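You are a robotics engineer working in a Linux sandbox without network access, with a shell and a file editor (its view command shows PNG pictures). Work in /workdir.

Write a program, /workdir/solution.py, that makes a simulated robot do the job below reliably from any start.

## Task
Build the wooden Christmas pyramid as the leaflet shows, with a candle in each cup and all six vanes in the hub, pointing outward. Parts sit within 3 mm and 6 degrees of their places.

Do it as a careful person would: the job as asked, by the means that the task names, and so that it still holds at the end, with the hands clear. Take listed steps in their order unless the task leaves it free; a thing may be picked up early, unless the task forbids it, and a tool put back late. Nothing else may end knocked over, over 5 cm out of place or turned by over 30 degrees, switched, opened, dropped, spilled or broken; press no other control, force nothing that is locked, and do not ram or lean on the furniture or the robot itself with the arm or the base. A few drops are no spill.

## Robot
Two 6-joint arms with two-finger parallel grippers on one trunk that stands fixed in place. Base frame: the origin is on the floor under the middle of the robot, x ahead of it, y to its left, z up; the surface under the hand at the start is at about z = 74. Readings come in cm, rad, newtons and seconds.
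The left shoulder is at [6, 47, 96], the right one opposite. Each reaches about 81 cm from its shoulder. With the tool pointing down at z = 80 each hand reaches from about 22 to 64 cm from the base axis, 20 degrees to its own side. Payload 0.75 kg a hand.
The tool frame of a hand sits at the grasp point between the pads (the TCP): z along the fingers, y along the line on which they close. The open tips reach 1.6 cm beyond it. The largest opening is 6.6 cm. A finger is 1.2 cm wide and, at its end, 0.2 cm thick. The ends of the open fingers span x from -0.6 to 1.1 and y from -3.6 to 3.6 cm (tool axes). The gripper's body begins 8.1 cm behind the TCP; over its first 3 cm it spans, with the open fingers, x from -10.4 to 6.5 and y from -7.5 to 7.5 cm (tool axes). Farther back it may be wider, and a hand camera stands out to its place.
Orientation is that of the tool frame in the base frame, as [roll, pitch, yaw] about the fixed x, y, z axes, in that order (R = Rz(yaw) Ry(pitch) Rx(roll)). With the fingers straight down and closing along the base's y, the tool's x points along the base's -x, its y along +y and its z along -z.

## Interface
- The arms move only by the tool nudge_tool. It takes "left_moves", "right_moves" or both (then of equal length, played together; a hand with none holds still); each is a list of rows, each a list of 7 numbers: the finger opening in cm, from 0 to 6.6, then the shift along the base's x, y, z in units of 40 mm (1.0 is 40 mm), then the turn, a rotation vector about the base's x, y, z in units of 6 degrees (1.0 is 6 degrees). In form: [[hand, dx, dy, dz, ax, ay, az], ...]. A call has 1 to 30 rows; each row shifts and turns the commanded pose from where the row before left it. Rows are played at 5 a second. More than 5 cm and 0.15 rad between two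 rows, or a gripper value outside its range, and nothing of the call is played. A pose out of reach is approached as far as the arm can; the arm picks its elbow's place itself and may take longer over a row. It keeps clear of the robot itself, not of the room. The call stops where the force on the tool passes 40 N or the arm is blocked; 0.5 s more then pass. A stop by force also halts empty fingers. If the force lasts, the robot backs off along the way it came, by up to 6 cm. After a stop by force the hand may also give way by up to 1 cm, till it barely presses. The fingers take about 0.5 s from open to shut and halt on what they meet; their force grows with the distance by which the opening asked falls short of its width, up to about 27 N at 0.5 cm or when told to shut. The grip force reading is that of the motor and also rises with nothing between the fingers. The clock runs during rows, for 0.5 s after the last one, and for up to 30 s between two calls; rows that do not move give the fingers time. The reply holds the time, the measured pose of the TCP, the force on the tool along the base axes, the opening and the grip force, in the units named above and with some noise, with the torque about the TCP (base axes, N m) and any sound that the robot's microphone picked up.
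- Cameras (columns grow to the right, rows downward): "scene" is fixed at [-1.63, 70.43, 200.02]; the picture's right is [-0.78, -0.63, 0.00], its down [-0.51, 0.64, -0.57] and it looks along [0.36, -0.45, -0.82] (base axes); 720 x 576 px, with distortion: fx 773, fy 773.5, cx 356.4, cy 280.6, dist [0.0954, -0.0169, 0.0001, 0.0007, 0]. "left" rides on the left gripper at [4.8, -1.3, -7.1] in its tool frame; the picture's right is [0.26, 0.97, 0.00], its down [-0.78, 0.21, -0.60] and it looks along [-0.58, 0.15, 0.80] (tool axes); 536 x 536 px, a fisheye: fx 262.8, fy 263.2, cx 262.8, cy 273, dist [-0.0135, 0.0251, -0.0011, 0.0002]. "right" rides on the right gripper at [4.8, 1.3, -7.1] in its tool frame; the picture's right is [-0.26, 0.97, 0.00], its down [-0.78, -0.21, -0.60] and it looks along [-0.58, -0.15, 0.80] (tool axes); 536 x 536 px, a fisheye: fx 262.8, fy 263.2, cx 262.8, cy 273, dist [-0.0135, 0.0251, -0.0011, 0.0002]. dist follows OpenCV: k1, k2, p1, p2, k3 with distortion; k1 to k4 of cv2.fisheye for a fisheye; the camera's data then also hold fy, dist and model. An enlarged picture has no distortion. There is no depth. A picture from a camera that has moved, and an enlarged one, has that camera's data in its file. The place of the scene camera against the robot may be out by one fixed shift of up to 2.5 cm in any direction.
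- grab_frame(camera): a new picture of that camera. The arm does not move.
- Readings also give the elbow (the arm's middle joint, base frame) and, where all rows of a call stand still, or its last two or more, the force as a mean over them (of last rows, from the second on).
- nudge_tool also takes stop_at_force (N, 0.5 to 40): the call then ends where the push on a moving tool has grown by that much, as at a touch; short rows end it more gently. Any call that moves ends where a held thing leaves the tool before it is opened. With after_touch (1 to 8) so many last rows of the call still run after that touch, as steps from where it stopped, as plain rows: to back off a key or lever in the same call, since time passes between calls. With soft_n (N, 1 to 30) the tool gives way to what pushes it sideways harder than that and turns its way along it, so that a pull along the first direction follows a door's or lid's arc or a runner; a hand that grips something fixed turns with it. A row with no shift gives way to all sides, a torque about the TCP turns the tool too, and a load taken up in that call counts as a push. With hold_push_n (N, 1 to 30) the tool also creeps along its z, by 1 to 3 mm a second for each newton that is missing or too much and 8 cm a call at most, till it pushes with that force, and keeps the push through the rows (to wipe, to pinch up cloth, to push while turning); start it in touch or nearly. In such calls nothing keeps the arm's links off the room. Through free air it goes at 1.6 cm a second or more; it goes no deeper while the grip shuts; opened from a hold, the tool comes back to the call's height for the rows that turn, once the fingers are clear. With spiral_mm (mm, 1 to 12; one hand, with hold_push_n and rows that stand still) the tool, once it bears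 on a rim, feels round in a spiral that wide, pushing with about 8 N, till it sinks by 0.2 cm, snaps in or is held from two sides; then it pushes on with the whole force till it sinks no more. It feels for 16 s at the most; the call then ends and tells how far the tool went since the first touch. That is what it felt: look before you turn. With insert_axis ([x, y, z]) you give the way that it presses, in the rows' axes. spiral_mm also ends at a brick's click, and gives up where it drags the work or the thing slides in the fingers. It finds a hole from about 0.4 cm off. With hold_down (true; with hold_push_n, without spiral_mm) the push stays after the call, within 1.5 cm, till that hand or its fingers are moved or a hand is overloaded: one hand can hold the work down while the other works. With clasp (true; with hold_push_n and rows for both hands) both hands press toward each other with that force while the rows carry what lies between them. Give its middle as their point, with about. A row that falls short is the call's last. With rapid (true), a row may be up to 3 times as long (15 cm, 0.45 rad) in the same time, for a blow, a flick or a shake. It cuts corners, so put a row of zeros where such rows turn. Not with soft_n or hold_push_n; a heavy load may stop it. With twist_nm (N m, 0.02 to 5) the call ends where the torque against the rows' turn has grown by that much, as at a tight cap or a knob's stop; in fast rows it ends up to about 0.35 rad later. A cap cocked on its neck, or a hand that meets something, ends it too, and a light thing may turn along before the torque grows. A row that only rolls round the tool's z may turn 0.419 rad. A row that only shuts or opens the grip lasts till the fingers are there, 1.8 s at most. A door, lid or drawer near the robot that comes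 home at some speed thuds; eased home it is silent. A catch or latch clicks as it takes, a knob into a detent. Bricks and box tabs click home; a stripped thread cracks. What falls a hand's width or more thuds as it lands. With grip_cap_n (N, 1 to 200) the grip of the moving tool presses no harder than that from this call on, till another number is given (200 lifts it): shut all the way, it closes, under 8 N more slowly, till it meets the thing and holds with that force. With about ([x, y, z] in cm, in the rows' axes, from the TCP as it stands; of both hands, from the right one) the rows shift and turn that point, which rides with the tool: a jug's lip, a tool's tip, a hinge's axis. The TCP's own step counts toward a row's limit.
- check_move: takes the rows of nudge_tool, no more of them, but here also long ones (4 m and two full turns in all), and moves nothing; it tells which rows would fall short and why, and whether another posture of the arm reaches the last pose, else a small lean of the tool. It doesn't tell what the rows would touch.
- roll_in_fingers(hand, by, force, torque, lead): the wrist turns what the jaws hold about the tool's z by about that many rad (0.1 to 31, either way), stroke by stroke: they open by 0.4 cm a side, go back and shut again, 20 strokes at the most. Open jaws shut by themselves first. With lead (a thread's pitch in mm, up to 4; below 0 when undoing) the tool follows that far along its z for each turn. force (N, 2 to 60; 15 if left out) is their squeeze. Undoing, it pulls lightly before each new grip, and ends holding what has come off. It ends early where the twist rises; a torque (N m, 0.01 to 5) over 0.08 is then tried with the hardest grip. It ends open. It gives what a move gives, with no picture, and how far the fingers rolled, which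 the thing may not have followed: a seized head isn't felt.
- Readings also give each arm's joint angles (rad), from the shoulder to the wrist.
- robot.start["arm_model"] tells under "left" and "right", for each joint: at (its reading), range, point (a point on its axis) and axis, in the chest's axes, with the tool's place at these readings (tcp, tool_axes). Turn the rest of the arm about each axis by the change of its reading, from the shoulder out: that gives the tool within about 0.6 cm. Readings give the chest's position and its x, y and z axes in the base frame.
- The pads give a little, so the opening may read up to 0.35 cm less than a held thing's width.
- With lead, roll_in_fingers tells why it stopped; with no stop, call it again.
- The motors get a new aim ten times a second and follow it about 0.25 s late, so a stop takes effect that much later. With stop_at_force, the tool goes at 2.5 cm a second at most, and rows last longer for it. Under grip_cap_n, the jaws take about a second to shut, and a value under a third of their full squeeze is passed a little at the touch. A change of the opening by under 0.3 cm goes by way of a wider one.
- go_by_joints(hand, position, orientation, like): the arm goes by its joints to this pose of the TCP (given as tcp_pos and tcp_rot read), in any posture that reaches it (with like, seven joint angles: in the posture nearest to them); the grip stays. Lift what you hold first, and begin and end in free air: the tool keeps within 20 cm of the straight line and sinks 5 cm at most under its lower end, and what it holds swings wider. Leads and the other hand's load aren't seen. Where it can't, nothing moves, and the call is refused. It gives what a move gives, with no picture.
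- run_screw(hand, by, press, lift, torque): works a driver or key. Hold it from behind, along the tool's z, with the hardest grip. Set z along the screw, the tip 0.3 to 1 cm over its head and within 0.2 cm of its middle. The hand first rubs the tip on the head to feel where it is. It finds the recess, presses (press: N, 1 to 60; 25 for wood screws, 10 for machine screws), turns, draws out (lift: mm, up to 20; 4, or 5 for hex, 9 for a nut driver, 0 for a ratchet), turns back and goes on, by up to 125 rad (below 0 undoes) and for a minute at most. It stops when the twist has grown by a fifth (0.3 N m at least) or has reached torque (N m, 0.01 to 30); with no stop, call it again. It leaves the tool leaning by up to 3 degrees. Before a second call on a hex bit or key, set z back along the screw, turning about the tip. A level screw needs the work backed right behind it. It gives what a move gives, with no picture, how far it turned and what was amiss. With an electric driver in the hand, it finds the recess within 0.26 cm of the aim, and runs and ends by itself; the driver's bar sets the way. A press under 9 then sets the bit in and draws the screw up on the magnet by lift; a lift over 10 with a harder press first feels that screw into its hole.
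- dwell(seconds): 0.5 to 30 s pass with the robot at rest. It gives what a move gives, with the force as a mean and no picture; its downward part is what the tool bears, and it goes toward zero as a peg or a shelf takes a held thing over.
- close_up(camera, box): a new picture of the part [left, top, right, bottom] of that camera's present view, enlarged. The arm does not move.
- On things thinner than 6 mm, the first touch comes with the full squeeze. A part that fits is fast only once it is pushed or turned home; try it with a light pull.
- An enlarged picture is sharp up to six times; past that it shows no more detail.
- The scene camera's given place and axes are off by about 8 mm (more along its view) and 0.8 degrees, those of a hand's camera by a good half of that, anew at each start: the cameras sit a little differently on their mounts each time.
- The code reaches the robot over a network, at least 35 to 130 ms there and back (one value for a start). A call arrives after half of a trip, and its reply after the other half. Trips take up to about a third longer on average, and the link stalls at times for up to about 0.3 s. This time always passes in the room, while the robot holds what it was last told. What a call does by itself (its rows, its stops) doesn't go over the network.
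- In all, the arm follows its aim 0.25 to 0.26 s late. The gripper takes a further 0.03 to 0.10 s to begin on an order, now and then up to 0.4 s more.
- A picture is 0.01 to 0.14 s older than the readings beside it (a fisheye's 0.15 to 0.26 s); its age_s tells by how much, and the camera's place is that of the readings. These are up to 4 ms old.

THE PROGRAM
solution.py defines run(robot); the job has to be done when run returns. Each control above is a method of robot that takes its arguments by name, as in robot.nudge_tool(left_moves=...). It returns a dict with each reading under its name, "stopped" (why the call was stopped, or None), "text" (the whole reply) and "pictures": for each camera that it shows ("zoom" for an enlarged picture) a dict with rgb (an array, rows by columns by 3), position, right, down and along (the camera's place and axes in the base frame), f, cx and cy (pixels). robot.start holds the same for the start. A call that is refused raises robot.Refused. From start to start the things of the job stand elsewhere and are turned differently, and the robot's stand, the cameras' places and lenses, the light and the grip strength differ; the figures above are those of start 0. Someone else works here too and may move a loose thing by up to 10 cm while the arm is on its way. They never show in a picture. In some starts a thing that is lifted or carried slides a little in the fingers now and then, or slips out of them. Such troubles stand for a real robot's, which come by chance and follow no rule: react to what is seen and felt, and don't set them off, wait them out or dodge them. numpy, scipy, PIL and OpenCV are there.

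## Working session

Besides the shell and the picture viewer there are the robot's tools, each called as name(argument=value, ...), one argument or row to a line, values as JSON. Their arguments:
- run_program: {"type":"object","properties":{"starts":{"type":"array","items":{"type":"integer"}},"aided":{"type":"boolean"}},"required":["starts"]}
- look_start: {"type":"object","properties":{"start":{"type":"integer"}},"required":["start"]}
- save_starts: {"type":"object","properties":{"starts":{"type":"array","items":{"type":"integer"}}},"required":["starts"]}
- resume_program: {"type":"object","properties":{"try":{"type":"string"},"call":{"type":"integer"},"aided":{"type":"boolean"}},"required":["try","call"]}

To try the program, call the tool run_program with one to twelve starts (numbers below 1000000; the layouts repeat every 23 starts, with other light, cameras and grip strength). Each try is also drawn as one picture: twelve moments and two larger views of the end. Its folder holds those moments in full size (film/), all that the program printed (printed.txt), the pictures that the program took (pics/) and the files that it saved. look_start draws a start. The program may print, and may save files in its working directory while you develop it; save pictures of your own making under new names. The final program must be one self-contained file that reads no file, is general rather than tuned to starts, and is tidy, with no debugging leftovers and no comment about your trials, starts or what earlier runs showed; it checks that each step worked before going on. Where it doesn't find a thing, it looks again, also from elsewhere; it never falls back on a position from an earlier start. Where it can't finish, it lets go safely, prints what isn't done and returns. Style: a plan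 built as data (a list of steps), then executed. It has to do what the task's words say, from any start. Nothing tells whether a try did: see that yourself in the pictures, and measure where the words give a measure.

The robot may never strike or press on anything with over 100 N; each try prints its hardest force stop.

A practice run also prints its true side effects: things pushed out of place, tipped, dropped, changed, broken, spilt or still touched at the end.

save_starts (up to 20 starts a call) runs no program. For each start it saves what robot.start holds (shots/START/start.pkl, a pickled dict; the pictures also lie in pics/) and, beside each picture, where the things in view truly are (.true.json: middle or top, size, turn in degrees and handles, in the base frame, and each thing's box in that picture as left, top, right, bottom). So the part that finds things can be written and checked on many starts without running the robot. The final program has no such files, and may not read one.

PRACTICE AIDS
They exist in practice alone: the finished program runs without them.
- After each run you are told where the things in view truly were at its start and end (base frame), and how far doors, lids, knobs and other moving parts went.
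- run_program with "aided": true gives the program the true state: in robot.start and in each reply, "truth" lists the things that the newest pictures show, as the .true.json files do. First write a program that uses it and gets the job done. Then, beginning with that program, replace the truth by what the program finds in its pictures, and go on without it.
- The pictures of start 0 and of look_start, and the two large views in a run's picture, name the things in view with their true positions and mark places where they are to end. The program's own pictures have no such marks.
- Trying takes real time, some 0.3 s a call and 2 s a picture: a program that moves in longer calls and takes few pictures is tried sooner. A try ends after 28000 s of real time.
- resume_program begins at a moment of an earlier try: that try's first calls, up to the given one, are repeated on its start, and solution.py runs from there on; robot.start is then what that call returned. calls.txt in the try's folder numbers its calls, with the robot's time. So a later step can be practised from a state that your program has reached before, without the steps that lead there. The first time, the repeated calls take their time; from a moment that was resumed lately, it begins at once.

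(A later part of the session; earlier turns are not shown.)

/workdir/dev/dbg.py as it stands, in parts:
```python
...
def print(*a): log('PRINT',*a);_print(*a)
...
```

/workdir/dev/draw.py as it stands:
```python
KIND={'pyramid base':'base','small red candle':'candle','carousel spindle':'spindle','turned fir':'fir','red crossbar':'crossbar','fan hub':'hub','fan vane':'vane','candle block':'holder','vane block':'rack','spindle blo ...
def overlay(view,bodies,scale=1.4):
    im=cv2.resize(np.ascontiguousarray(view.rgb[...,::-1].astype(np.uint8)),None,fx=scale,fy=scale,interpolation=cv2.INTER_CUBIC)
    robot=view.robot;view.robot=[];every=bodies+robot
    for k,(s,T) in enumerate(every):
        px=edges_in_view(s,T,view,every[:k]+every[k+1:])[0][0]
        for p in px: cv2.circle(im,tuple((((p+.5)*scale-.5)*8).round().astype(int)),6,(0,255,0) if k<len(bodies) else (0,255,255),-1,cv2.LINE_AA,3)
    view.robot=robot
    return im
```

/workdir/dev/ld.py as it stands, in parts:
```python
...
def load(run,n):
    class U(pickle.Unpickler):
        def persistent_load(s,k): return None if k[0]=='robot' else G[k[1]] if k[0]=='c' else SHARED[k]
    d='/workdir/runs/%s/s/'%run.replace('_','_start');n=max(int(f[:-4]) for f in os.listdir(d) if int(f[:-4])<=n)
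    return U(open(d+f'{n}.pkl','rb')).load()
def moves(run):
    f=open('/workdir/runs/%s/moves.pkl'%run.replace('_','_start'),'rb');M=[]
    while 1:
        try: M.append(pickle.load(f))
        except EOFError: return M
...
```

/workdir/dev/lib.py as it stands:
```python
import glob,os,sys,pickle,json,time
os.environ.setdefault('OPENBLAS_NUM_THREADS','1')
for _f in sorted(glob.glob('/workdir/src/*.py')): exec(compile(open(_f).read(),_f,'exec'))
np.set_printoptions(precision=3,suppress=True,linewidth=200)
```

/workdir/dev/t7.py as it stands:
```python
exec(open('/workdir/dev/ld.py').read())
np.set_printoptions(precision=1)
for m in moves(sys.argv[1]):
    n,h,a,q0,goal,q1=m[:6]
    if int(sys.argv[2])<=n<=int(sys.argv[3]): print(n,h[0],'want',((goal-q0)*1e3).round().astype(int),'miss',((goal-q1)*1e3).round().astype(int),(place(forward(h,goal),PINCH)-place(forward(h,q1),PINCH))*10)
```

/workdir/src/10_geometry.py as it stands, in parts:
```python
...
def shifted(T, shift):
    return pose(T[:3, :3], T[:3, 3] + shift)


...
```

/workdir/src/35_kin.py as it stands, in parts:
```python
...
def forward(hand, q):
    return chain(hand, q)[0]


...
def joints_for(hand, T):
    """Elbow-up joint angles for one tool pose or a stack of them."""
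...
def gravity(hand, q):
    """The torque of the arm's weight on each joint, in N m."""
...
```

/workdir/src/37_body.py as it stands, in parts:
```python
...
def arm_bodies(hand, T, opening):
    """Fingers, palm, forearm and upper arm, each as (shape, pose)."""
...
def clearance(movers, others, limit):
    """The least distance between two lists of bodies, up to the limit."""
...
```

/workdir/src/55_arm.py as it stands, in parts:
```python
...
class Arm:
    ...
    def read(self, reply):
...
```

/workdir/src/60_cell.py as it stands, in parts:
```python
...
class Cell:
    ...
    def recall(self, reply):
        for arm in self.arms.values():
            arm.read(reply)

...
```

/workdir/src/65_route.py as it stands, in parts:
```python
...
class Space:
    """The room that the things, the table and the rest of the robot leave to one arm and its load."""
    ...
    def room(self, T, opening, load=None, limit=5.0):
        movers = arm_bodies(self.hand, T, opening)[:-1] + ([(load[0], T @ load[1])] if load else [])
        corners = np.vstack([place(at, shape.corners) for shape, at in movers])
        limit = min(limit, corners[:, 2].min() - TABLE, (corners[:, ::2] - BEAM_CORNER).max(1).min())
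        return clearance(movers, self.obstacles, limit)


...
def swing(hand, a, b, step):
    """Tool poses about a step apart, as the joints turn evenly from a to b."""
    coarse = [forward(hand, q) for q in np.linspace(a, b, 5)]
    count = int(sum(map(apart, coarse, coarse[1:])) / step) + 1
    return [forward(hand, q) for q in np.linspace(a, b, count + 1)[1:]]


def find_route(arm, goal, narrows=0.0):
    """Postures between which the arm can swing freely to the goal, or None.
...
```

```bash
cd /workdir && cat src/35_kin.py src/37_body.py; ls dev runs/026_start67
```

```text
# ---------------------------------------------------------------- arm kinematics

SIDE = {"left": -1, "right": 1}
OTHER = {"left": "right", "right": "left"}
UPPER, FORE, HAND, BEND = 30.585, 30.0, 19.97, 0.196
LOW = np.array([-1.4, -1.6, 0.5, -2.8, 0.22, -2.88])
HIGH = np.array([1.5, 1.17, 2.9, 2.8, 2.08, 2.88])
PARK = np.array([0.0, -0.9, 2.35, 0.0, 1.1, 0.0])


def about_z(a):
    c, s = np.cos(a), np.sin(a)
    return np.array([[c, -s, 0], [s, c, 0], [0, 0, 1]])


def about_y(a):
    c, s = np.cos(a), np.sin(a)
    return np.array([[c, 0, s], [0, 1, 0], [-s, 0, c]])


def shoulder(hand):
    return np.array([6.0, -47.0 * SIDE[hand], 96.0])


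def chain(hand, q):
    """The tool's pose, and a point and the axis of each joint."""
    s, root = SIDE[hand], shoulder(hand)
    waist = about_z(s * q[0])
    elbow = root + UPPER * waist @ about_y(q[1] + BEND)[:, 2]
    fore = waist @ about_y(q[1] + q[2]) @ about_z(s * q[3])
    wrist = elbow + FORE * fore[:, 2]
    R = fore @ about_y(q[4]) @ about_z(s * q[5])
    axes = np.array([s * Z, waist[:, 1], waist[:, 1], s * fore[:, 2], fore[:, 1], s * R[:, 2]])
    return pose(R, wrist + HAND * R[:, 2]), np.array([root, root, elbow, wrist, wrist, wrist]), axes


def forward(hand, q):
    return chain(hand, q)[0]


def jacobian(hand, q):
    T, points, axes = chain(hand, q)
    return np.vstack([np.cross(axes, T[:3, 3] - points).T, axes.T])


def joints_for(hand, T):
    """Elbow-up joint angles for one tool pose or a stack of them."""
    s = SIDE[hand]
    x, y, z = np.moveaxis(T[..., :3, 3] - HAND * T[..., :3, 2] - shoulder(hand), -1, 0)
    waist, r = np.arctan2(y, x), np.hypot(x, y)
    fold = np.arccos(np.clip((r * r + z * z - UPPER ** 2 - FORE ** 2) / (2 * UPPER * FORE), -1, 1))
    lean = np.arctan2(r, z) - np.arctan2(FORE * np.sin(fold), UPPER + FORE * np.cos(fold))
    pitch = lean + fold
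    across = np.stack([-np.sin(waist), np.cos(waist), 0 * waist], -1)
    along = np.stack([np.cos(waist) * np.sin(pitch), np.sin(waist) * np.sin(pitch), np.cos(pitch)], -1)
    M = np.stack([np.cross(across, along), across, along], -2) @ T[..., :3, :3]
    return np.stack([s * waist, lean - BEND, fold + BEND, s * np.arctan2(M[..., 1, 2], M[..., 0, 2]),
                     np.arccos(np.clip(M[..., 2, 2], -1, 1)), s * np.arctan2(M[..., 2, 1], -M[..., 2, 0])], -1)


def slack(q):
    """How far a posture stays from the joints' ends and from singular postures."""
    return np.minimum(q - LOW, HIGH - q).min(-1)


def gravity(hand, q):
    """The torque of the arm's weight on each joint, in N m."""
    T, points, axes = chain(hand, q)
    centres = np.array([(points[1] + 2 * points[2]) / 3, (points[2] + points[3]) / 2, points[3] + 8 * T[:3, 2]])
    carried = np.array([[0, 0, 0], [1, 1, 1], [0, 1, 1], [0, 0, 1], [0, 0, 1], [0, 0, 1]]) * [0.08, 0.08, 0.08]
    levers = ((centres[None] - points[:, None]) * carried[..., None]).sum(1)
    return (np.cross(levers, -Z) * axes).sum(1)


# ---------------------------------------------------------------- the robot's body

PINCH, FINGERTIP = np.array([0.33, 0, 1.3]), np.array([0.36, 0, 1.6])
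WIDE = 6.6


def make_finger(side):
    """A finger in the tool's axes, with the jaws shut."""
    def corner(x, z, outer):
        return np.array([x, side * (0.02 + 0.097 * (1.5 - z) + outer * (0.2 + 0.348 * (1.5 - z))), z])

    finger = Shape()
    blade = [(2.0, -4.3), (0.87, 1.6), (-0.14, 1.6), (-2.5, -5.0)]
    faces = unit([[0, -side, -0.097], [0, side, 0.445]])
    for a, b in zip(blade, blade[1:]):
        for outer, face in enumerate(faces):
            finger.line(corner(*a, outer), corner(*b, outer), face, unit([b[1] - a[1], 0, a[0] - b[0]]), BLACK)
    root = [(2.0, -4.3), (3.0, -4.9), (3.2, -5.8), (2.6, -8.1), (-2.6, -8.1), (-2.5, -5.0)]
    for outline in (blade, root):
        finger.hulls.append(np.array([corner(*a, outer) for a in outline for outer in (0, 1)]))
        finger.cover(finger.hulls[-1], faces[0], BLACK)
    return finger.done()


def make_palm(side):
    palm = Shape().box([-2.5, -7.8, -10.7], [2.4, 7.8, -7.2], BLACK).box([-3.5, -3.4, -22], [3, 3.4, -10], BLACK)
    palm.box([-11, -2.8, -15], [-3, 2.8, -10], BLACK)
    return palm.box([2, 1.3 * side - 1.4, -9.5], [6.8, 1.3 * side + 1.4, -6.6], BLACK).done()


FINGERS = {side: make_finger(side) for side in (-1, 1)}
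PALMS = {hand: make_palm(side) for hand, side in SIDE.items()}
LINK = Shape().turned([(3.2, -3), (3.2, FORE + 2)], BLACK).done()
BEAM_CORNER = np.array([17.0, 86.0])
MOUNTS = {hand: pose(about_z(side * 14.8 * DEG) @ about_y(-36.6 * DEG) @ about_z(90 * DEG), [4.82, 1.29 * side, -7.11])
          for hand, side in SIDE.items()}


def finger_bodies(T, opening):
    return [(FINGERS[side], shifted(T, T[:3, 1] * side * opening / 2)) for side in (-1, 1)]


def arm_bodies(hand, T, opening):
    """Fingers, palm, forearm and upper arm, each as (shape, pose)."""
    _, joints, axes = chain(hand, joints_for(hand, T))
    bodies = finger_bodies(T, opening) + [(PALMS[hand], T)]
    for k in (2, 1):
        along = unit(joints[k + 1] - joints[k])
        bodies.append((LINK, pose(np.c_[np.cross(axes[1], along), axes[1], along], joints[k])))
    return bodies


def clearance(movers, others, limit):
    """The least distance between two lists of bodies, up to the limit."""
    if not others:
        return limit
    middles = np.array([place(T, shape.middle) for shape, T in others])
    radii = np.array([shape.radius for shape, _ in others])
    for shape, T in movers:
        for k in np.flatnonzero(shape.beyond(unplace(T, middles)) < radii + limit):
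            other, between = others[k][0], inverse(others[k][1]) @ T
            limit = other.distance(place(between, shape.cloud), limit)
            limit = shape.distance(unplace(between, other.cloud), limit)
    return limit


def headroom(bodies):
    return min((shape.corners @ T[2, :3]).min() + T[2, 3] for shape, T in bodies) - TABLE


def concealed(bodies, eye, points):
    """Which points the bodies hide from the eye."""
    hidden = np.zeros(len(points), bool)
    rays = unit(points - eye)
    for shape, T in bodies:
        to = place(T, shape.middle) - eye
        if len(points) and to @ to - max((rays @ to).max(), 0) ** 2 < (shape.radius + 0.1) ** 2:
            hidden |= shape.hides(unplace(T, eye), unplace(T, points), 0.08 if shape.colour == BLACK else 0.02)
    return hidden


dev:
col.pkl
col.py
ctl.py
ctlan.py
dbg.py
det.py
det2.py
draw.py
drive0.py
drop.py
ed.py
fingerfit.py
fric.py
fric2.py
geofit.py
gs.py
head.py
ident.pkl
ident.py
ident2.py
kin0.py
ld.py
lib.py
mv.py
plan.py
rec.py
sur.py
t1.py
t2.py
t3.py
t4.py
t5.py
t6.py
t7.py
world0.pkl
world1.pkl
world12.pkl
world13.pkl
world14.pkl
world15.pkl
world16.pkl
world17.pkl
world18.pkl
world19.pkl
world2.pkl
world20.pkl
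world21.pkl
world24.pkl
world25.pkl
world26.pkl
world27.pkl
world28.pkl
world3.pkl
world32.pkl
world33.pkl
world34.pkl
world37.pkl
world4.pkl
world45.pkl
world46.pkl
world52.pkl
world53.pkl
world54.pkl
world6.pkl
world7.pkl
world8.pkl

runs/026_start67:
calls.txt
film
film.png
log.txt
moves.pkl
o
pics
printed.txt
s
solution.py
```

```bash
cd /workdir && python3 dev/t7.py 026_67 700 835; sed -n '780,800p' runs/026_start67/calls.txt
```

```text
702 r want [ -565 -1109   613 -1001   493   613] miss [-1  5 -2  5  8  2] [-0.7  0.5 -1.3]
704 l want [  537   137    14  -857   475 -2175] miss [ 1  8 -7 -1  4 -7] [-0.1 -0.6 -2. ]
709 l want [   1  129   86  -32 -191   92] miss [ 0 -2  0  4 -2 -4] [-0.7 -0.8  0.5]
712 l want [-18  37   3  -5 -46   0] miss [-2  1 -2  4  1  0] [ 0.3  0.2 -0.2]
715 l want [-19  39  -2  -7 -39   4] miss [-1  2  2 -2  1 -1] [ 0.5  1.5 -1.3]
716 l want [-1  2  2 -2  1 -1] miss [ 1  2 -4  0  4 -1] [-0.3 -0.5  0.2]
717 l want [ 1  2 -4  0  4 -1] miss [ 0 -1  5 -2 -1  0] [-0.2  1.  -0.4]
718 l want [ 0 -5  5 -1  2 -2] miss [ 0  1 -4  1  2  2] [ 0.1 -1.   0.8]
719 l want [ 0 -3 -4  2  5  0] miss [ 0 -3 -1 -3  0  0] [ 0.6 -0.8  1.9]
720 l want [ 0 -5 -1 -2  2 -1] miss [ 0 -2  5  1 -3  2] [-0.5  0.7 -0.4]
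722 l want [  0 -62  -8  16  63 -36] miss [ 0 -3  1 -3  3  5] [0.7 0.8 1.8]
726 l want [-729 -770  578  998  159 2452] miss [ 2  2 -4  0  5  6] [-0.4 -0.6  0.4]
730 r want [ 1424  1462  -835 -2041   -62 -2572] miss [  3  -2  -2   8   1 -18] [-1.1 -0.   1.4]
735 r want [ -70  231 -148  -93   -8  108] miss [ 1  2 -9 19 -4 -9] [ 0.9  0.2 -0.8]
738 r want [ -23   55 -123   36  -50  -43] miss [ 0  2  1 -3  4  4] [-0.2 -0.3 -1.1]
741 r want [ -28   53 -107    7  -47  -37] miss [-2  2  1 -6 -2  3] [ 0.3  0.3 -1.4]
743 l want [0 0 0 0 0 0] miss [ 0  1 -1  0  5  0] [-0.7  0.2 -0.2]
745 l want [-62 -31 -96 -15 141  11] miss [ 1 -1  0 -5 -2  5] [ 0.3  0.5 -0.1]
750 l want [-418 -884  627 -531 -329  331] miss [ 9  2  1 -1  9  1] [-1.6 -1.6 -1.8]
752 r want [-548 -418 -355 2119  612 2434] miss [ -5  12 -23  10  23   3] [-0.  -0.7  0.2]
757 r want [  -4   71  171    9 -230    2] miss [  0   7 -13  -2   9  -3] [1.  0.1 0.3]
758 l want [  611  1374 -1101   862  -134 -1338] miss [ -4  -3   5  12   2 -10] [0. 1. 1.]
763 r want [  3   5  15  -4 -20  -8] miss [ 2  0  4  3 -5 -3] [-1.1  1.5 -1.4]
768 r want [  2  -1  17   1 -16   0] miss [ 2 -2 12 -2 -9  0] [-1.   0.3 -2.7]
769 r want [  2  -2  15  -2 -12  -1] miss [ 2 -1  0 -2 -1 -1] [-0.4  0.7  0.7]
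770 r want [  2  -1   9  -2 -10  -1] miss [ 0 -1  5  0 -6  5] [ 0.1  0.1 -1. ]
771 r want [  0  -1  13   0 -14   5] miss [ 0 -1 -3  0  2 -1] [ 0.3 -0.1  1.5]
772 r want [ -1  -1  14   0 -15  -1] miss [-1  0 -2  5  0 -1] [0.  0.6 0.9]
773 r want [ -1   0  12   5 -15  -1] miss [-1  0 -1  1  3 -1] [ 0.1 -0.4  0.3]
774 r want [ -2   1  14   2 -13  -2] miss [ -1   1 -11  -2  10  -2] [ 0.9 -0.5  2.6]
775 r want [ -1   3  10  -2 -12  -2] miss [-1  0  4  0 -2 -2] [ 0.  -0.8 -1.1]
776 r want [ -1   1  13   0 -12  -2] miss [-1  3  6  4  4 -2] [-1.7 -1.5 -4.2]
777 r want [-1  3  7  4  3 -2] miss [-1  3  6  4  5 -2] [-1.8 -1.4 -4.4]
778 r want [0 0 0 0 0 0] miss [-1  0  1  3 -1 -1] [-0.2  0.1 -0.3]
780 r want [  1 -71 -24   0  95   0] miss [ 0 -6 -1 -1  2  0] [ 0.1 -0.7  3.4]
785 l want [ -608 -1378  1111  -853   147  1333] miss [-3 12 -3  2  8 -2] [ 0.1  0.3 -2.1]
787 r want [-165  233  -32 -206  298 2098] miss [-4  2 -1  1  3  0] [ 0.5 -2.  -0.7]
794 r want [  -4  109  113   -6 -214   49] miss [  927  2010 -1073  -239  -449  3192] [ 380.5  277.2 -268.5]
797 r want [ 871 1394 -292  306 -433   -2] miss [-1085  1490  -323   647  -859 -1549] [ 162.9  238.1 -173. ]
802 r want [-1050  1664  -208   697 -1140 -1629] miss [ -998  1702  -207   683 -1149 -1606] [ 153.1  251.8 -259.8]
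805 r want [ -949  1751  -445  -287  -695 -2751] miss [ -918  1764  -448  -292  -698 -2730] [ 277.1  128.4 -173.1]
811 r want [ -917  1972  -425  -315  -887 -2594] miss [ -894  1995  -428  -337  -888 -2599] [ 282.2  132.  -261.1]
814 r want [-1224  1925  -902   759  -958 -1997] miss [-1183  1942  -906   742  -958 -1983] [ 398.1  271.3 -165.5]
820 r want [-1182  2082  -826   790 -1154 -2097] miss [-1177  2098  -832   782 -1154 -2097] [ 399.1  273.4 -252.3]
824 r want [-2192  1431     4   772  -918   239] miss [-2169  1444    -7   763  -916   228] [ 173.1   -8.3 -162.9]
830 r want [-2169  1721    50   847 -1203    35] miss [-2183  1739    49   834 -1209    32] [ 175.4   -6.1 -249.9]
833 r want [ -537  1966  -737   170  -437 -1146] miss [ -531  1978  -738   167  -434 -1125] [ 173.9  297.8 -158.5]
780 1152.1 s nudge_tool
781 1153.2 s dwell
782 1153.2 s close_up
783 1154.3 s dwell
784 1154.4 s close_up
785 1169.2 s nudge_tool
786 1175.8 s nudge_tool
787 1177.6 s nudge_tool
788 1178.7 s dwell
789 1178.7 s close_up
790 1179.8 s dwell
791 1179.9 s grab_frame
792 1187.4 s nudge_tool
793 1189.8 s nudge_tool
794 1190.6 s nudge_tool
795 1191.7 s dwell
796 1191.8 s close_up
797 1195.6 s nudge_tool
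798 1196.7 s dwell
799 1196.8 s close_up
800 1197.9 s dwell
```

```bash
cd /workdir && cat dev/dbg.py; ls runs/026_start67/o | head; ls runs/026_start67/s | sort -n | tr '\n' ' '; tail -30 runs/026_start67/printed.txt | cut -c1-250
```

```text
import pickle,time,os,sys,traceback
np.set_printoptions(precision=2,suppress=True,linewidth=200)
class D: seen={}; calls=0; pics=0; truth={}; view=None; marks=[]; cell=None; resume=None; stop=None; limit=3000; t0=time.time(); out=None; raw=True
def log(*a):
    if D.out is None: D.out=open('log.txt','w',buffering=1)
    _print(f'[{D.calls}]',*a,file=D.out)
_print=print
def print(*a): log('PRINT',*a);_print(*a)
def wrap(owner,name):
    old=owner[name] if isinstance(owner,dict) else getattr(owner,name)
    def deco(f):
        new=lambda *a,**k:f(old,*a,**k)
        owner.__setitem__(name,new) if isinstance(owner,dict) else setattr(owner,name,new)
    return deco
G=globals()
class Enough(Exception): pass
def flush():
    v=D.view
    if v is None: return
    D.view=None
    if D.marks or v.fisheye:
        if D.marks: D.cell.situate(v)
        im=overlay(v,D.cell.bodies(),1);cv2.putText(im,f'{v.n} '+' '.join(D.marks)[:70],(4,16),0,.45,(255,255,255),1,cv2.LINE_AA)
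        os.makedirs('o',exist_ok=True);cv2.imwrite(f'o/{v.n}.jpg',im);log('  look',v.n,v.arm.hand[0],*D.marks)
    D.marks=[]
@wrap(Cell,'call')
def _(old,cell,name,**k):
    D.cell=cell;flush()
    if time.time()-D.t0>D.limit or os.path.exists('/tmp/stop'): raise Enough
    D.calls+=1;r=old(cell,name,**k)
    if r.get('truth'):
        D.truth=r['truth']
        for u in D.truth:
            k=KIND.get(u['name'])
            if k and KIT.count(k)==1:
                t=cell.kit[KIT.index(k)]
                if k in D.seen and not t.handled and norm(np.subtract(u['centre'],D.seen[k]))>0.5: log('== MOVED',k,D.seen.pop(k),u['centre'],'hands',*[a.T[:3,3].round() for a in cell.arms.values()])
                D.seen.setdefault(k,u['centre'])
    if r.get('stopped'): log('STOPPED',r['stopped'])
    for line in r['text'].split('\n'):
        if 'sound' in line.lower() or 'heard' in line.lower(): log('SOUND',line[:200])
    return r
@wrap(Cell,'picture')
def _(old,cell,*a):
    v=old(cell,*a);v.n=D.calls;D.view=v;return v
@wrap(Cell,'track')
def _(old,cell,t,view,*a):
    A=inverse(view.arm.camera.T)@t.T;m=old(cell,t,view,*a);B=inverse(view.arm.camera.T)@t.T
    if view is D.view and (m is not None or not view.fisheye): D.marks.append(f"{t.kind[:3]}:"+('-' if m is None else f"{m*100:.0f}/{norm(place(A,t.shape.middle)-place(B,t.shape.middle))*10:.1f}mm/{norm(gap(A,B)[1])/DEG:.1f}d"))
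    return m
def force(arm): return np.array(arm.cell.reply[arm.hand+'_force'])
@wrap(Arm,'settle')
def _(old,arm,T,within):
    c=D.calls;old(arm,T,within);flush()
    if D.calls>c: log('  settle',D.calls-c,arm.miss(T)*10)
@wrap(Insertion,'line_up')
def _(old,s,mouth,above):
    old(s,mouth,above);log('  lined up above %.1f off %.1f'%((s.height()-mouth)*10,s.offset()*10))
for _n in ('press_home','slide_base','turn_hub','rake','look_for','put_aside','find_in_hand','inspect','withdraw','survey'):
    @wrap(G,_n)
    def _(old,*a):
        log('==',old.__name__,*[getattr(v,'kind',getattr(v,'hand','%.0f'%(v/DEG) if isinstance(v,float) else '')) for v in a],'t',D.cell.reply['t'] if D.cell else 0)
        try: old(*a)
        finally:
            flush()
            for t in [v for v in a if isinstance(v,Thing)] or ([t for t in D.cell.kit if t.seat] if old.__name__=='inspect' else []): log('  ->' if old.__name__!='inspect' else '  =>',t.found,state(t))
            if old.__name__ in('survey','look_for'): log('== missing',[t.kind for t in D.cell.kit if not t.found])
@wrap(Arm,'jaws')
def _(old,arm,o):
    p=place(arm.T,PINCH);old(arm,o);log('  jaws',arm.hand[0],round(o,2),arm.width,'moved',(place(arm.T,PINCH)-p)*10,force(arm))
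@wrap(Arm,'glide')
def _(old,arm,T,pace=1.0,free=True):
    p=place(arm.T,PINCH);old(arm,T,pace,free)
    if not free: log('   went',((place(arm.T,PINCH)-p)*10).round(1),'miss',(arm.miss(T)*10).round(1),'F',force(arm))
@wrap(G,'lower')
def _(old,arm,tool_at,height,to,step,*a):
    h=height();r=old(arm,tool_at,height,to,step,*a)
    if h>to: log('  lower %.2f -> %.2f (%.2f)'%(h,height(),to),r)
    return r
def true_of(t):
    c=[u for u in D.truth if KIND.get(u['name'])==t.kind]
    return min(c,key=lambda u:norm(t.middle-u['centre'])) if c else None
def state(t):
    u=true_of(t);s='' if u is None else f"TRUE {u['centre']} yaw {u['yaw']} tilt {u['tilt']}"
    if t.seat: E=inverse(t.seat.T)@t.T;s+=f" seat err {E[:3,3]*10} tilt {angle(E[:3,2],Z)/DEG:.1f}"+(' yaw %.1f'%(E[1,0]/DEG))*(t.kind=='vane')
    return f"{t.kind} est {t.middle} tilt {angle(t.T[:3,2],Z)/DEG:.0f} {s}"
for _n in list(ACTIONS):
    @wrap(ACTIONS,_n)
    def _(old,leg,t):
        log('==',leg.action,t.kind,leg.arm.hand,'w',leg.grip.width,'tilt %.0f'%(angle(leg.tool[:3,2],-Z)/DEG),'camup'*int(leg.tool[2,0]>.1),'skew %.0f'%(norm(turn_vector(leg.grip.skew[:3,:3]))/DEG),'q',joints_for(leg.arm.hand,leg.tool),'t',D.cell.reply['t'],'real %.0f cpu %.0f'%(time.time()-D.t0,time.process_time()))
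        try: old(leg,t)
        finally: flush();log('  ->',state(t))
SHARED={**{('s',k):s for k,s in SHAPES.items()},**{('p',st.part,i,j):p for j,st in enumerate(PLAN) for i,p in enumerate(st.places)}}
class P(pickle.Pickler):
    def persistent_id(s,o):
        if o is D.cell.robot: return ('robot',)
        if isinstance(o,type) and G.get(o.__name__) is o: return ('c',o.__name__)
        return next((k for k,v in SHARED.items() if v is o),None)
def load(f,robot=None):
    class U(pickle.Unpickler):
        def persistent_load(s,k): return robot if k[0]=='robot' else G[k[1]] if k[0]=='c' else SHARED[k]
    return U(open(f,'rb')).load()
def snap(cell):
    for a in cell.arms.values(): a.lens.rgb=None
    cell.reply={k:v for k,v in cell.reply.items() if k!='pictures'};os.makedirs('s',exist_ok=True);P(open(f's/{D.calls}.pkl','wb')).dump(cell)
@wrap(G,'advance')
def _(old,cell,step):
    D.cell=cell;snap(cell)
    if D.stop and step.name.startswith(D.stop): raise Enough
    old(cell,step)
@wrap(G,'sight')
def _(old,arms,*a,**k):
    snap(arms[0].cell);return old(arms,*a,**k)
@wrap(G,'run')
def _(old,robot):
    try:
        if robot.start['t']>0:
            D.calls=int(D.resume.split('/')[-1]);cell=load('/workdir/runs/%s/s/%s.pkl'%tuple(D.resume.split('/')),robot)
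            log('resumed',cell.reply['t'],robot.start['t']);cell.reply=robot.start;cell.recall(robot.start);D.cell=cell;build(cell);withdraw(cell)
        else: old(robot)
    except Enough: log('enough')
    except Exception: log(traceback.format_exc());_print('CRASH',traceback.format_exc()[-300:])
    flush();log('END undone',len(undone(D.cell)),'real %.0f cpu %.0f'%(time.time()-D.t0,time.process_time()))
@wrap(Arm,'follow')
def _(old,arm,poses,*a,**k):
    q,aim,w=arm.q,arm.aim,np.r_[force(arm),arm.cell.reply[arm.hand+'_moment']]
    try: old(arm,poses,*a,**k)
    finally: pickle.dump((D.calls,arm.hand,a,q,arm.readings_for(poses[-1]),arm.q,aim,D.sent,w,np.r_[force(arm),arm.cell.reply[arm.hand+'_moment']],arm.cell.reply['t']),open('moves.pkl','ab'))
@wrap(Arm,'send')
def _(old,arm,aims,**k):
    D.sent=aims[-1];return old(arm,aims,**k)
1002.jpg
1004.jpg
1009.jpg
1012.jpg
1014.jpg
1017.jpg
102.jpg
1020.jpg
1022.jpg
1025.jpg
40.pkl 42.pkl 47.pkl 50.pkl 55.pkl 57.pkl 59.pkl 66.pkl 71.pkl 82.pkl 100.pkl 104.pkl 107.pkl 112.pkl 115.pkl 121.pkl 123.pkl 138.pkl 140.pkl 142.pkl 147.pkl 150.pkl 155.pkl 157.pkl 158.pkl 165.pkl 171.pkl 189.pkl 193.pkl 195.pkl 200.pkl 203.pkl 208.pkl 210.pkl 211.pkl 217.pkl 222.pkl 239.pkl 243.pkl 245.pkl 250.pkl 253.pkl 258.pkl 260.pkl 261.pkl 267.pkl 273.pkl 290.pkl 294.pkl 296.pkl 301.pkl 304.pkl 309.pkl 326.pkl 329.pkl 334.pkl 337.pkl 342.pkl 344.pkl 346.pkl 353.pkl 358.pkl 370.pkl 375.pkl 394.pkl 398.pkl 401.pkl 406.pkl 409.pkl 414.pkl 416.pkl 418.pkl 424.pkl 429.pkl 442.pkl 468.pkl 472.pkl 475.pkl 480.pkl 483.pkl 488.pkl 490.pkl 491.pkl 495.pkl 500.pkl 503.pkl 510.pkl 514.pkl 516.pkl 523.pkl 528.pkl 539.pkl 544.pkl 561.pkl 565.pkl 569.pkl 574.pkl 577.pkl 582.pkl 584.pkl 585.pkl 591.pkl 596.pkl 613.pkl 617.pkl 620.pkl 625.pkl 628.pkl 637.pkl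 639.pkl 642.pkl 645.pkl 650.pkl 653.pkl 661.pkl 665.pkl 668.pkl 675.pkl 680.pkl 697.pkl 701.pkl 704.pkl 709.pkl 712.pkl 722.pkl 724.pkl 726.pkl 730.pkl 735.pkl 738.pkl 745.pkl 749.pkl 752.pkl 758.pkl 763.pkl 780.pkl 784.pkl 787.pkl 794.pkl 796.pkl 797.pkl 802.pkl 804.pkl 805.pkl 811.pkl 813.pkl 814.pkl 820.pkl 822.pkl 824.pkl 830.pkl 832.pkl 833.pkl 840.pkl 842.pkl 844.pkl 850.pkl 852.pkl 854.pkl 860.pkl 862.pkl 864.pkl 871.pkl 873.pkl 874.pkl 879.pkl 881.pkl 884.pkl 891.pkl 893.pkl 896.pkl 903.pkl 905.pkl 907.pkl 913.pkl 915.pkl 916.pkl 922.pkl 924.pkl 926.pkl 932.pkl 934.pkl 936.pkl 942.pkl 944.pkl 945.pkl 950.pkl 952.pkl 953.pkl 958.pkl 960.pkl 961.pkl 967.pkl 969.pkl 970.pkl 975.pkl 977.pkl 979.pkl 985.pkl 987.pkl 989.pkl 995.pkl 997.pkl 1000.pkl 1007.pkl 1009.pkl 1010.pkl 1015.pkl 1017.pkl 1018.pkl 1023.pkl Setback: the spindle is not where it was
Setback: the vane has moved
Setback: the vane has moved
Setback: the vane has moved
Setback: the vane has moved
Setback: the vane has moved
Setback: the vane has moved
Setback: the vane has moved
Setback: the vane has moved
Setback: the vane has moved
Setback: the vane has moved
Setback: the vane has moved
Setback: the vane has moved
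Setback: the vane has moved
Setback: the vane has moved
Setback: the vane has moved
Setback: the vane has moved
Setback: the vane has moved
Setback: the vane has moved
Setback: the vane has moved
Setback: the vane has moved
Setback: the vane has moved
Setback: the vane has moved
Setback: the vane has moved
Setback: the vane has moved
Setback: the vane has moved
Not done: vane 3 in the hub, vane 4 in the hub, vane 5 in the hub, vane 6 in the hub
```

```bash
cd /workdir && cat > /tmp/a.py <<'E'
exec(open('/workdir/dev/ld.py').read())
np.set_printoptions(precision=2,suppress=True,linewidth=200)
for m in moves('026_67'):
    n,h,a,q0,goal,q1=m[:6]
    if 780<=n<=1030 and h=='right': print(n,h[0],'q0',q0,'goal',goal,'q1',q1, forward(h,q1)[:3,3], len(m))
E
python3 /tmp/a.py | head -20
```

```text
780 r q0 [ 0.77  0.53  1.13 -0.05  1.14 -0.08] goal [ 0.77  0.46  1.1  -0.05  1.23 -0.08] q1 [ 0.77  0.46  1.1  -0.05  1.23 -0.08] [ 46.4   -8.93 101.51] 11
787 r q0 [ 0.78  0.46  1.1  -0.05  1.23 -0.08] goal [ 0.61  0.69  1.07 -0.26  1.53  2.02] q1 [ 0.61  0.69  1.07 -0.26  1.52  2.02] [ 50.24 -22.02  90.77] 11
794 r q0 [ 0.61  0.69  1.07 -0.26  1.52  2.02] goal [ 0.61  0.8   1.18 -0.27  1.31  2.07] q1 [-0.32 -1.21  2.25 -0.03  1.76 -1.12] [ 12.06 -49.55 108.46] 11
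797 r q0 [-0.32 -1.21  2.25 -0.03  1.76 -1.13] goal [ 0.55  0.18  1.96  0.28  1.33 -1.13] q1 [ 1.64 -1.31  2.28 -0.37  2.18  0.42] [ 12.14 -50.18 107.3 ] 11
802 r q0 [ 1.63 -1.31  2.28 -0.37  2.19  0.42] goal [ 0.59  0.35  2.08  0.33  1.05 -1.21] q1 [ 1.58 -1.35  2.28 -0.36  2.19  0.4 ] [ 11.71 -51.08 107.14] 11
805 r q0 [ 1.57 -1.35  2.28 -0.36  2.19  0.39] goal [ 0.62  0.4   1.84 -0.64  1.5  -2.36] q1 [ 1.54 -1.36  2.28 -0.35  2.19  0.37] [ 11.45 -51.46 106.99] 11
811 r q0 [ 1.54 -1.36  2.28 -0.35  2.19  0.37] goal [ 0.62  0.61  1.86 -0.67  1.31 -2.22] q1 [ 1.52 -1.39  2.29 -0.33  2.19  0.38] [ 11.   -51.78 106.73] 11
814 r q0 [ 1.52 -1.39  2.29 -0.33  2.19  0.38] goal [ 0.29  0.54  1.39  0.43  1.24 -1.62] q1 [ 1.48 -1.4   2.29 -0.31  2.19  0.36] [ 10.51 -52.07 106.48] 11
820 r q0 [ 1.48 -1.4   2.29 -0.31  2.19  0.36] goal [ 0.29  0.68  1.47  0.48  1.04 -1.73] q1 [ 1.47 -1.42  2.3  -0.3   2.19  0.36] [ 10.35 -52.21 106.2 ] 11
824 r q0 [ 1.47 -1.42  2.3  -0.3   2.19  0.36] goal [-0.72  0.01  2.3   0.47  1.28  0.6 ] q1 [ 1.45 -1.43  2.31 -0.3   2.19  0.37] [ 10.1  -52.38 105.83] 11
830 r q0 [ 1.45 -1.43  2.31 -0.3   2.19  0.37] goal [-0.72  0.29  2.36  0.55  0.99  0.41] q1 [ 1.46 -1.45  2.31 -0.28  2.2   0.38] [  9.93 -52.5  105.63] 11
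833 r q0 [ 1.46 -1.45  2.31 -0.28  2.2   0.38] goal [ 0.92  0.52  1.58 -0.11  1.76 -0.77] q1 [ 1.45 -1.46  2.31 -0.28  2.19  0.36] [  9.85 -52.59 105.52] 11
840 r q0 [ 1.45 -1.46  2.31 -0.28  2.19  0.36] goal [ 0.92  0.69  1.61 -0.11  1.55 -0.75] q1 [ 0.03 -1.5   2.72  0.41  1.63 -0.49] [  9.63 -38.84  96.79] 11
844 r q0 [ 0.03 -1.5   2.72  0.41  1.63 -0.49] goal [ 0.61  0.42  1.8  -0.65  1.51  0.78] q1 [ 0.2  -1.49  2.72  0.37  1.55 -0.37] [  9.9  -38.84  96.81] 11
850 r q0 [ 0.21 -1.48  2.73  0.37  1.55 -0.36] goal [ 0.61  0.63  1.82 -0.67  1.33  0.91] q1 [ 0.42 -1.54  2.76  0.39  1.45 -0.2 ] [  9.3  -37.27  96.82] 11
854 r q0 [ 0.44 -1.54  2.76  0.38  1.44 -0.19] goal [0.21 0.55 1.4  0.43 1.25 1.43] q1 [ 1.97 -1.77  2.42  0.11  2.09 -0.49] [  6.14 -52.11 101.53] 11
860 r q0 [ 1.97 -1.77  2.42  0.11  2.09 -0.49] goal [0.28 0.68 1.47 0.49 1.03 1.39] q1 [ 1.97 -1.77  2.42  0.11  2.09 -0.49] [  6.14 -52.09 101.5 ] 11
864 r q0 [ 1.97 -1.77  2.42  0.11  2.09 -0.49] goal [-0.43 -0.23  2.4   0.25  1.08 -2.13] q1 [ 1.97 -1.77  2.42  0.11  2.09 -0.49] [  6.15 -52.07 101.47] 11
871 r q0 [ 1.97 -1.77  2.42  0.11  2.09 -0.49] goal [-0.43  0.04  2.52  0.36  0.71 -2.3 ] q1 [ 2.08 -1.81  2.41  0.16  2.14 -0.46] [  6.51 -53.5  101.2 ] 11
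874 r q0 [ 2.08 -1.81  2.41  0.16  2.14 -0.46] goal [0.51 0.22 1.93 0.26 1.33 1.97] q1 [ 2.09 -1.81  2.41  0.16  2.14 -0.46] [  6.62 -53.56 101.11] 11
```

```bash
cd /workdir && cat > /tmp/a.py <<'E'
exec(open('/workdir/dev/ld.py').read())
np.set_printoptions(precision=2,suppress=True,linewidth=200)
c=load('026_67',787);c2=load('026_67',794)
m=[m for m in moves('026_67') if m[0]==794][0]
c2.recall(c.reply)
arm=c2.arms['right']
q=m[4]
goal=shifted(forward('right',q+arm.offsets+np.r_[0,arm.bending,0]*gravity('right',q)),arm.footing)
print(arm.T[:3,3],goal[:3,3],arm.width,arm.opening)
sp=Space(arm)
a,b=joints_for('right',arm.T),joints_for('right',goal)
for T in [arm.T]+swing('right',a,b,1.0):
    print(T[:3,3],sp.room(T,max(arm.width,arm.opening),None,7.0), [(t.kind,round(clearance(arm_bodies('right',T,arm.width)[:-1],[t.body],7),1)) for t in c2.kit if clearance(arm_bodies('right',T,arm.width)[:-1],[t.body],7)<4])
for k in range(6):
    r=find_route(arm,goal)
    print(r and len(r)); 
    if r and len(r)>2: print(np.array([np.r_[q,forward('right',q)[:3,3]] for q in r]))
E
python3 /tmp/a.py
```

```text
[ 50.21 -21.9   90.76] [ 50.27 -22.09  81.69] 3.52 3.4571428571428573
[ 50.21 -21.9   90.76] 2.5236939466253414 [('base', np.float64(3.0)), ('crossbar', np.float64(3.0)), ('hub', np.float64(3.1)), ('vane', np.float64(2.5))]
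[ 50.29 -21.88  89.85] 2.1952641352936224 [('base', np.float64(2.2)), ('crossbar', np.float64(2.3)), ('hub', np.float64(3.0)), ('vane', np.float64(2.5))]
[ 50.35 -21.88  88.94] 1.5769512966694466 [('base', np.float64(2.0)), ('crossbar', np.float64(1.6)), ('hub', np.float64(2.8)), ('vane', np.float64(2.5))]
[ 50.39 -21.87  88.02] 0.7927604778114743 [('base', np.float64(1.7)), ('crossbar', np.float64(0.8)), ('hub', np.float64(2.6)), ('vane', np.float64(2.4))]
[ 50.42 -21.88  87.11] 0.06455940800855853 [('base', np.float64(1.3)), ('crossbar', np.float64(0.1)), ('hub', np.float64(2.4)), ('vane', np.float64(2.4))]
[ 50.43 -21.9   86.2 ] -0.1483133140308448 [('base', np.float64(1.1)), ('crossbar', np.float64(-0.1)), ('hub', np.float64(2.3)), ('vane', np.float64(2.1))]
[ 50.43 -21.92  85.3 ] -0.355187055123249 [('base', np.float64(0.9)), ('crossbar', np.float64(-0.4)), ('hub', np.float64(2.3)), ('vane', np.float64(2.1))]
[ 50.41 -21.95  84.39] -0.34528558218109584 [('base', np.float64(0.7)), ('crossbar', np.float64(-0.3)), ('hub', np.float64(2.3)), ('vane', np.float64(2.0))]
[ 50.38 -21.99  83.49] -0.4492452245533691 [('base', np.float64(0.5)), ('crossbar', np.float64(-0.4)), ('hub', np.float64(2.8)), ('vane', np.float64(2.0))]
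[ 50.33 -22.04  82.59] 0.3451968317749703 [('base', np.float64(0.6)), ('crossbar', np.float64(0.3)), ('candle', np.float64(3.8)), ('hub', np.float64(3.2)), ('vane', np.float64(3.4)), ('vane', np.float64(1.9))]
[ 50.27 -22.09  81.69] 0.6015735109546485 [('base', np.float64(0.6)), ('crossbar', np.float64(1.1)), ('candle', np.float64(3.3)), ('hub', np.float64(3.9)), ('vane', np.float64(2.8)), ('vane', np.float64(1.8))]
9
[[  0.6    0.69   1.06  -0.22   1.52   2.01  50.21 -21.9   90.76]
 [  0.61   0.68   0.86  -0.22   1.73   1.98  50.16 -21.27  97.18]
 [  0.61   0.7    0.68  -0.23   1.88   1.94  50.16 -21.27 101.18]
 [  0.62   0.85   0.5   -0.27   2.08   1.86  49.29 -21.68  99.24]
 [  0.62   0.94   0.5   -0.32   2.08   1.78  49.77 -22.24  94.97]
 [  0.45   0.32   1.1   -0.18   1.83   1.24  45.74 -31.55 107.73]
 [  0.55   0.51   1.1   -0.33   1.4    1.76  53.88 -24.86  99.32]
 [  0.53   0.83   1.06  -0.27   1.4    1.9   53.44 -25.44  83.39]
 [  0.6    0.79   1.18  -0.23   1.31   2.07  50.27 -22.09  81.69]]
5
[[  0.6    0.69   1.06  -0.22   1.52   2.01  50.21 -21.9   90.76]
 [  0.6    0.67   1.01  -0.21   1.48   2.01  51.98 -20.57  93.25]
 [  0.36   0.44   0.99  -0.84   1.08   2.32  65.7  -38.3  114.47]
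 [  0.27   0.89   0.91  -0.8    0.95   2.22  71.85 -40.79  89.91]
 [  0.6    0.79   1.18  -0.23   1.31   2.07  50.27 -22.09  81.69]]
7
[[  0.6    0.69   1.06  -0.22   1.52   2.01  50.21 -21.9   90.76]
 [  0.61   0.68   0.86  -0.22   1.73   1.98  50.16 -21.27  97.18]
 [  0.61   0.7    0.68  -0.23   1.88   1.94  50.16 -21.27 101.18]
 [  0.62   0.85   0.5   -0.27   2.08   1.86  49.29 -21.68  99.24]
 [  0.27  -0.4    1.76   0.05   1.55   0.77  32.49 -38.64 112.82]
 [ -0.13  -0.31   1.81   0.04   1.52   0.64  34.81 -49.94 108.59]
 [  0.6    0.79   1.18  -0.23   1.31   2.07  50.27 -22.09  81.69]]
7
[[  0.6    0.69   1.06  -0.22   1.52   2.01  50.21 -21.9   90.76]
 [  0.61   0.68   0.86  -0.22   1.73   1.98  50.16 -21.27  97.18]
 [  0.61   0.7    0.68  -0.23   1.88   1.94  50.16 -21.27 101.18]
 [  0.62   0.85   0.5   -0.27   2.08   1.86  49.29 -21.68  99.24]
 [  0.62   0.94   0.5   -0.32   2.08   1.78  49.77 -22.24  94.97]
 [  0.45   1.17   0.5   -0.24   2.08   1.87  51.39 -29.62  83.35]
 [  0.6    0.79   1.18  -0.23   1.31   2.07  50.27 -22.09  81.69]]
5
[[  0.6    0.69   1.06  -0.22   1.52   2.01  50.21 -21.9   90.76]
 [  0.61   0.68   0.86  -0.22   1.73   1.98  50.16 -21.27  97.18]
 [  0.61   0.7    0.68  -0.23   1.88   1.94  50.16 -21.27 101.18]
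 [  0.48   0.74   1.09  -0.34   1.77   1.91  49.01 -32.1   89.8 ]
 [  0.6    0.79   1.18  -0.23   1.31   2.07  50.27 -22.09  81.69]]
4
[[  0.6    0.69   1.06  -0.22   1.52   2.01  50.21 -21.9   90.76]
 [  0.61   0.68   0.86  -0.22   1.73   1.98  50.16 -21.27  97.18]
 [  0.49   0.96   0.96  -0.25   1.43   2.03  54.49 -26.59  79.27]
 [  0.6    0.79   1.18  -0.23   1.31   2.07  50.27 -22.09  81.69]]
```

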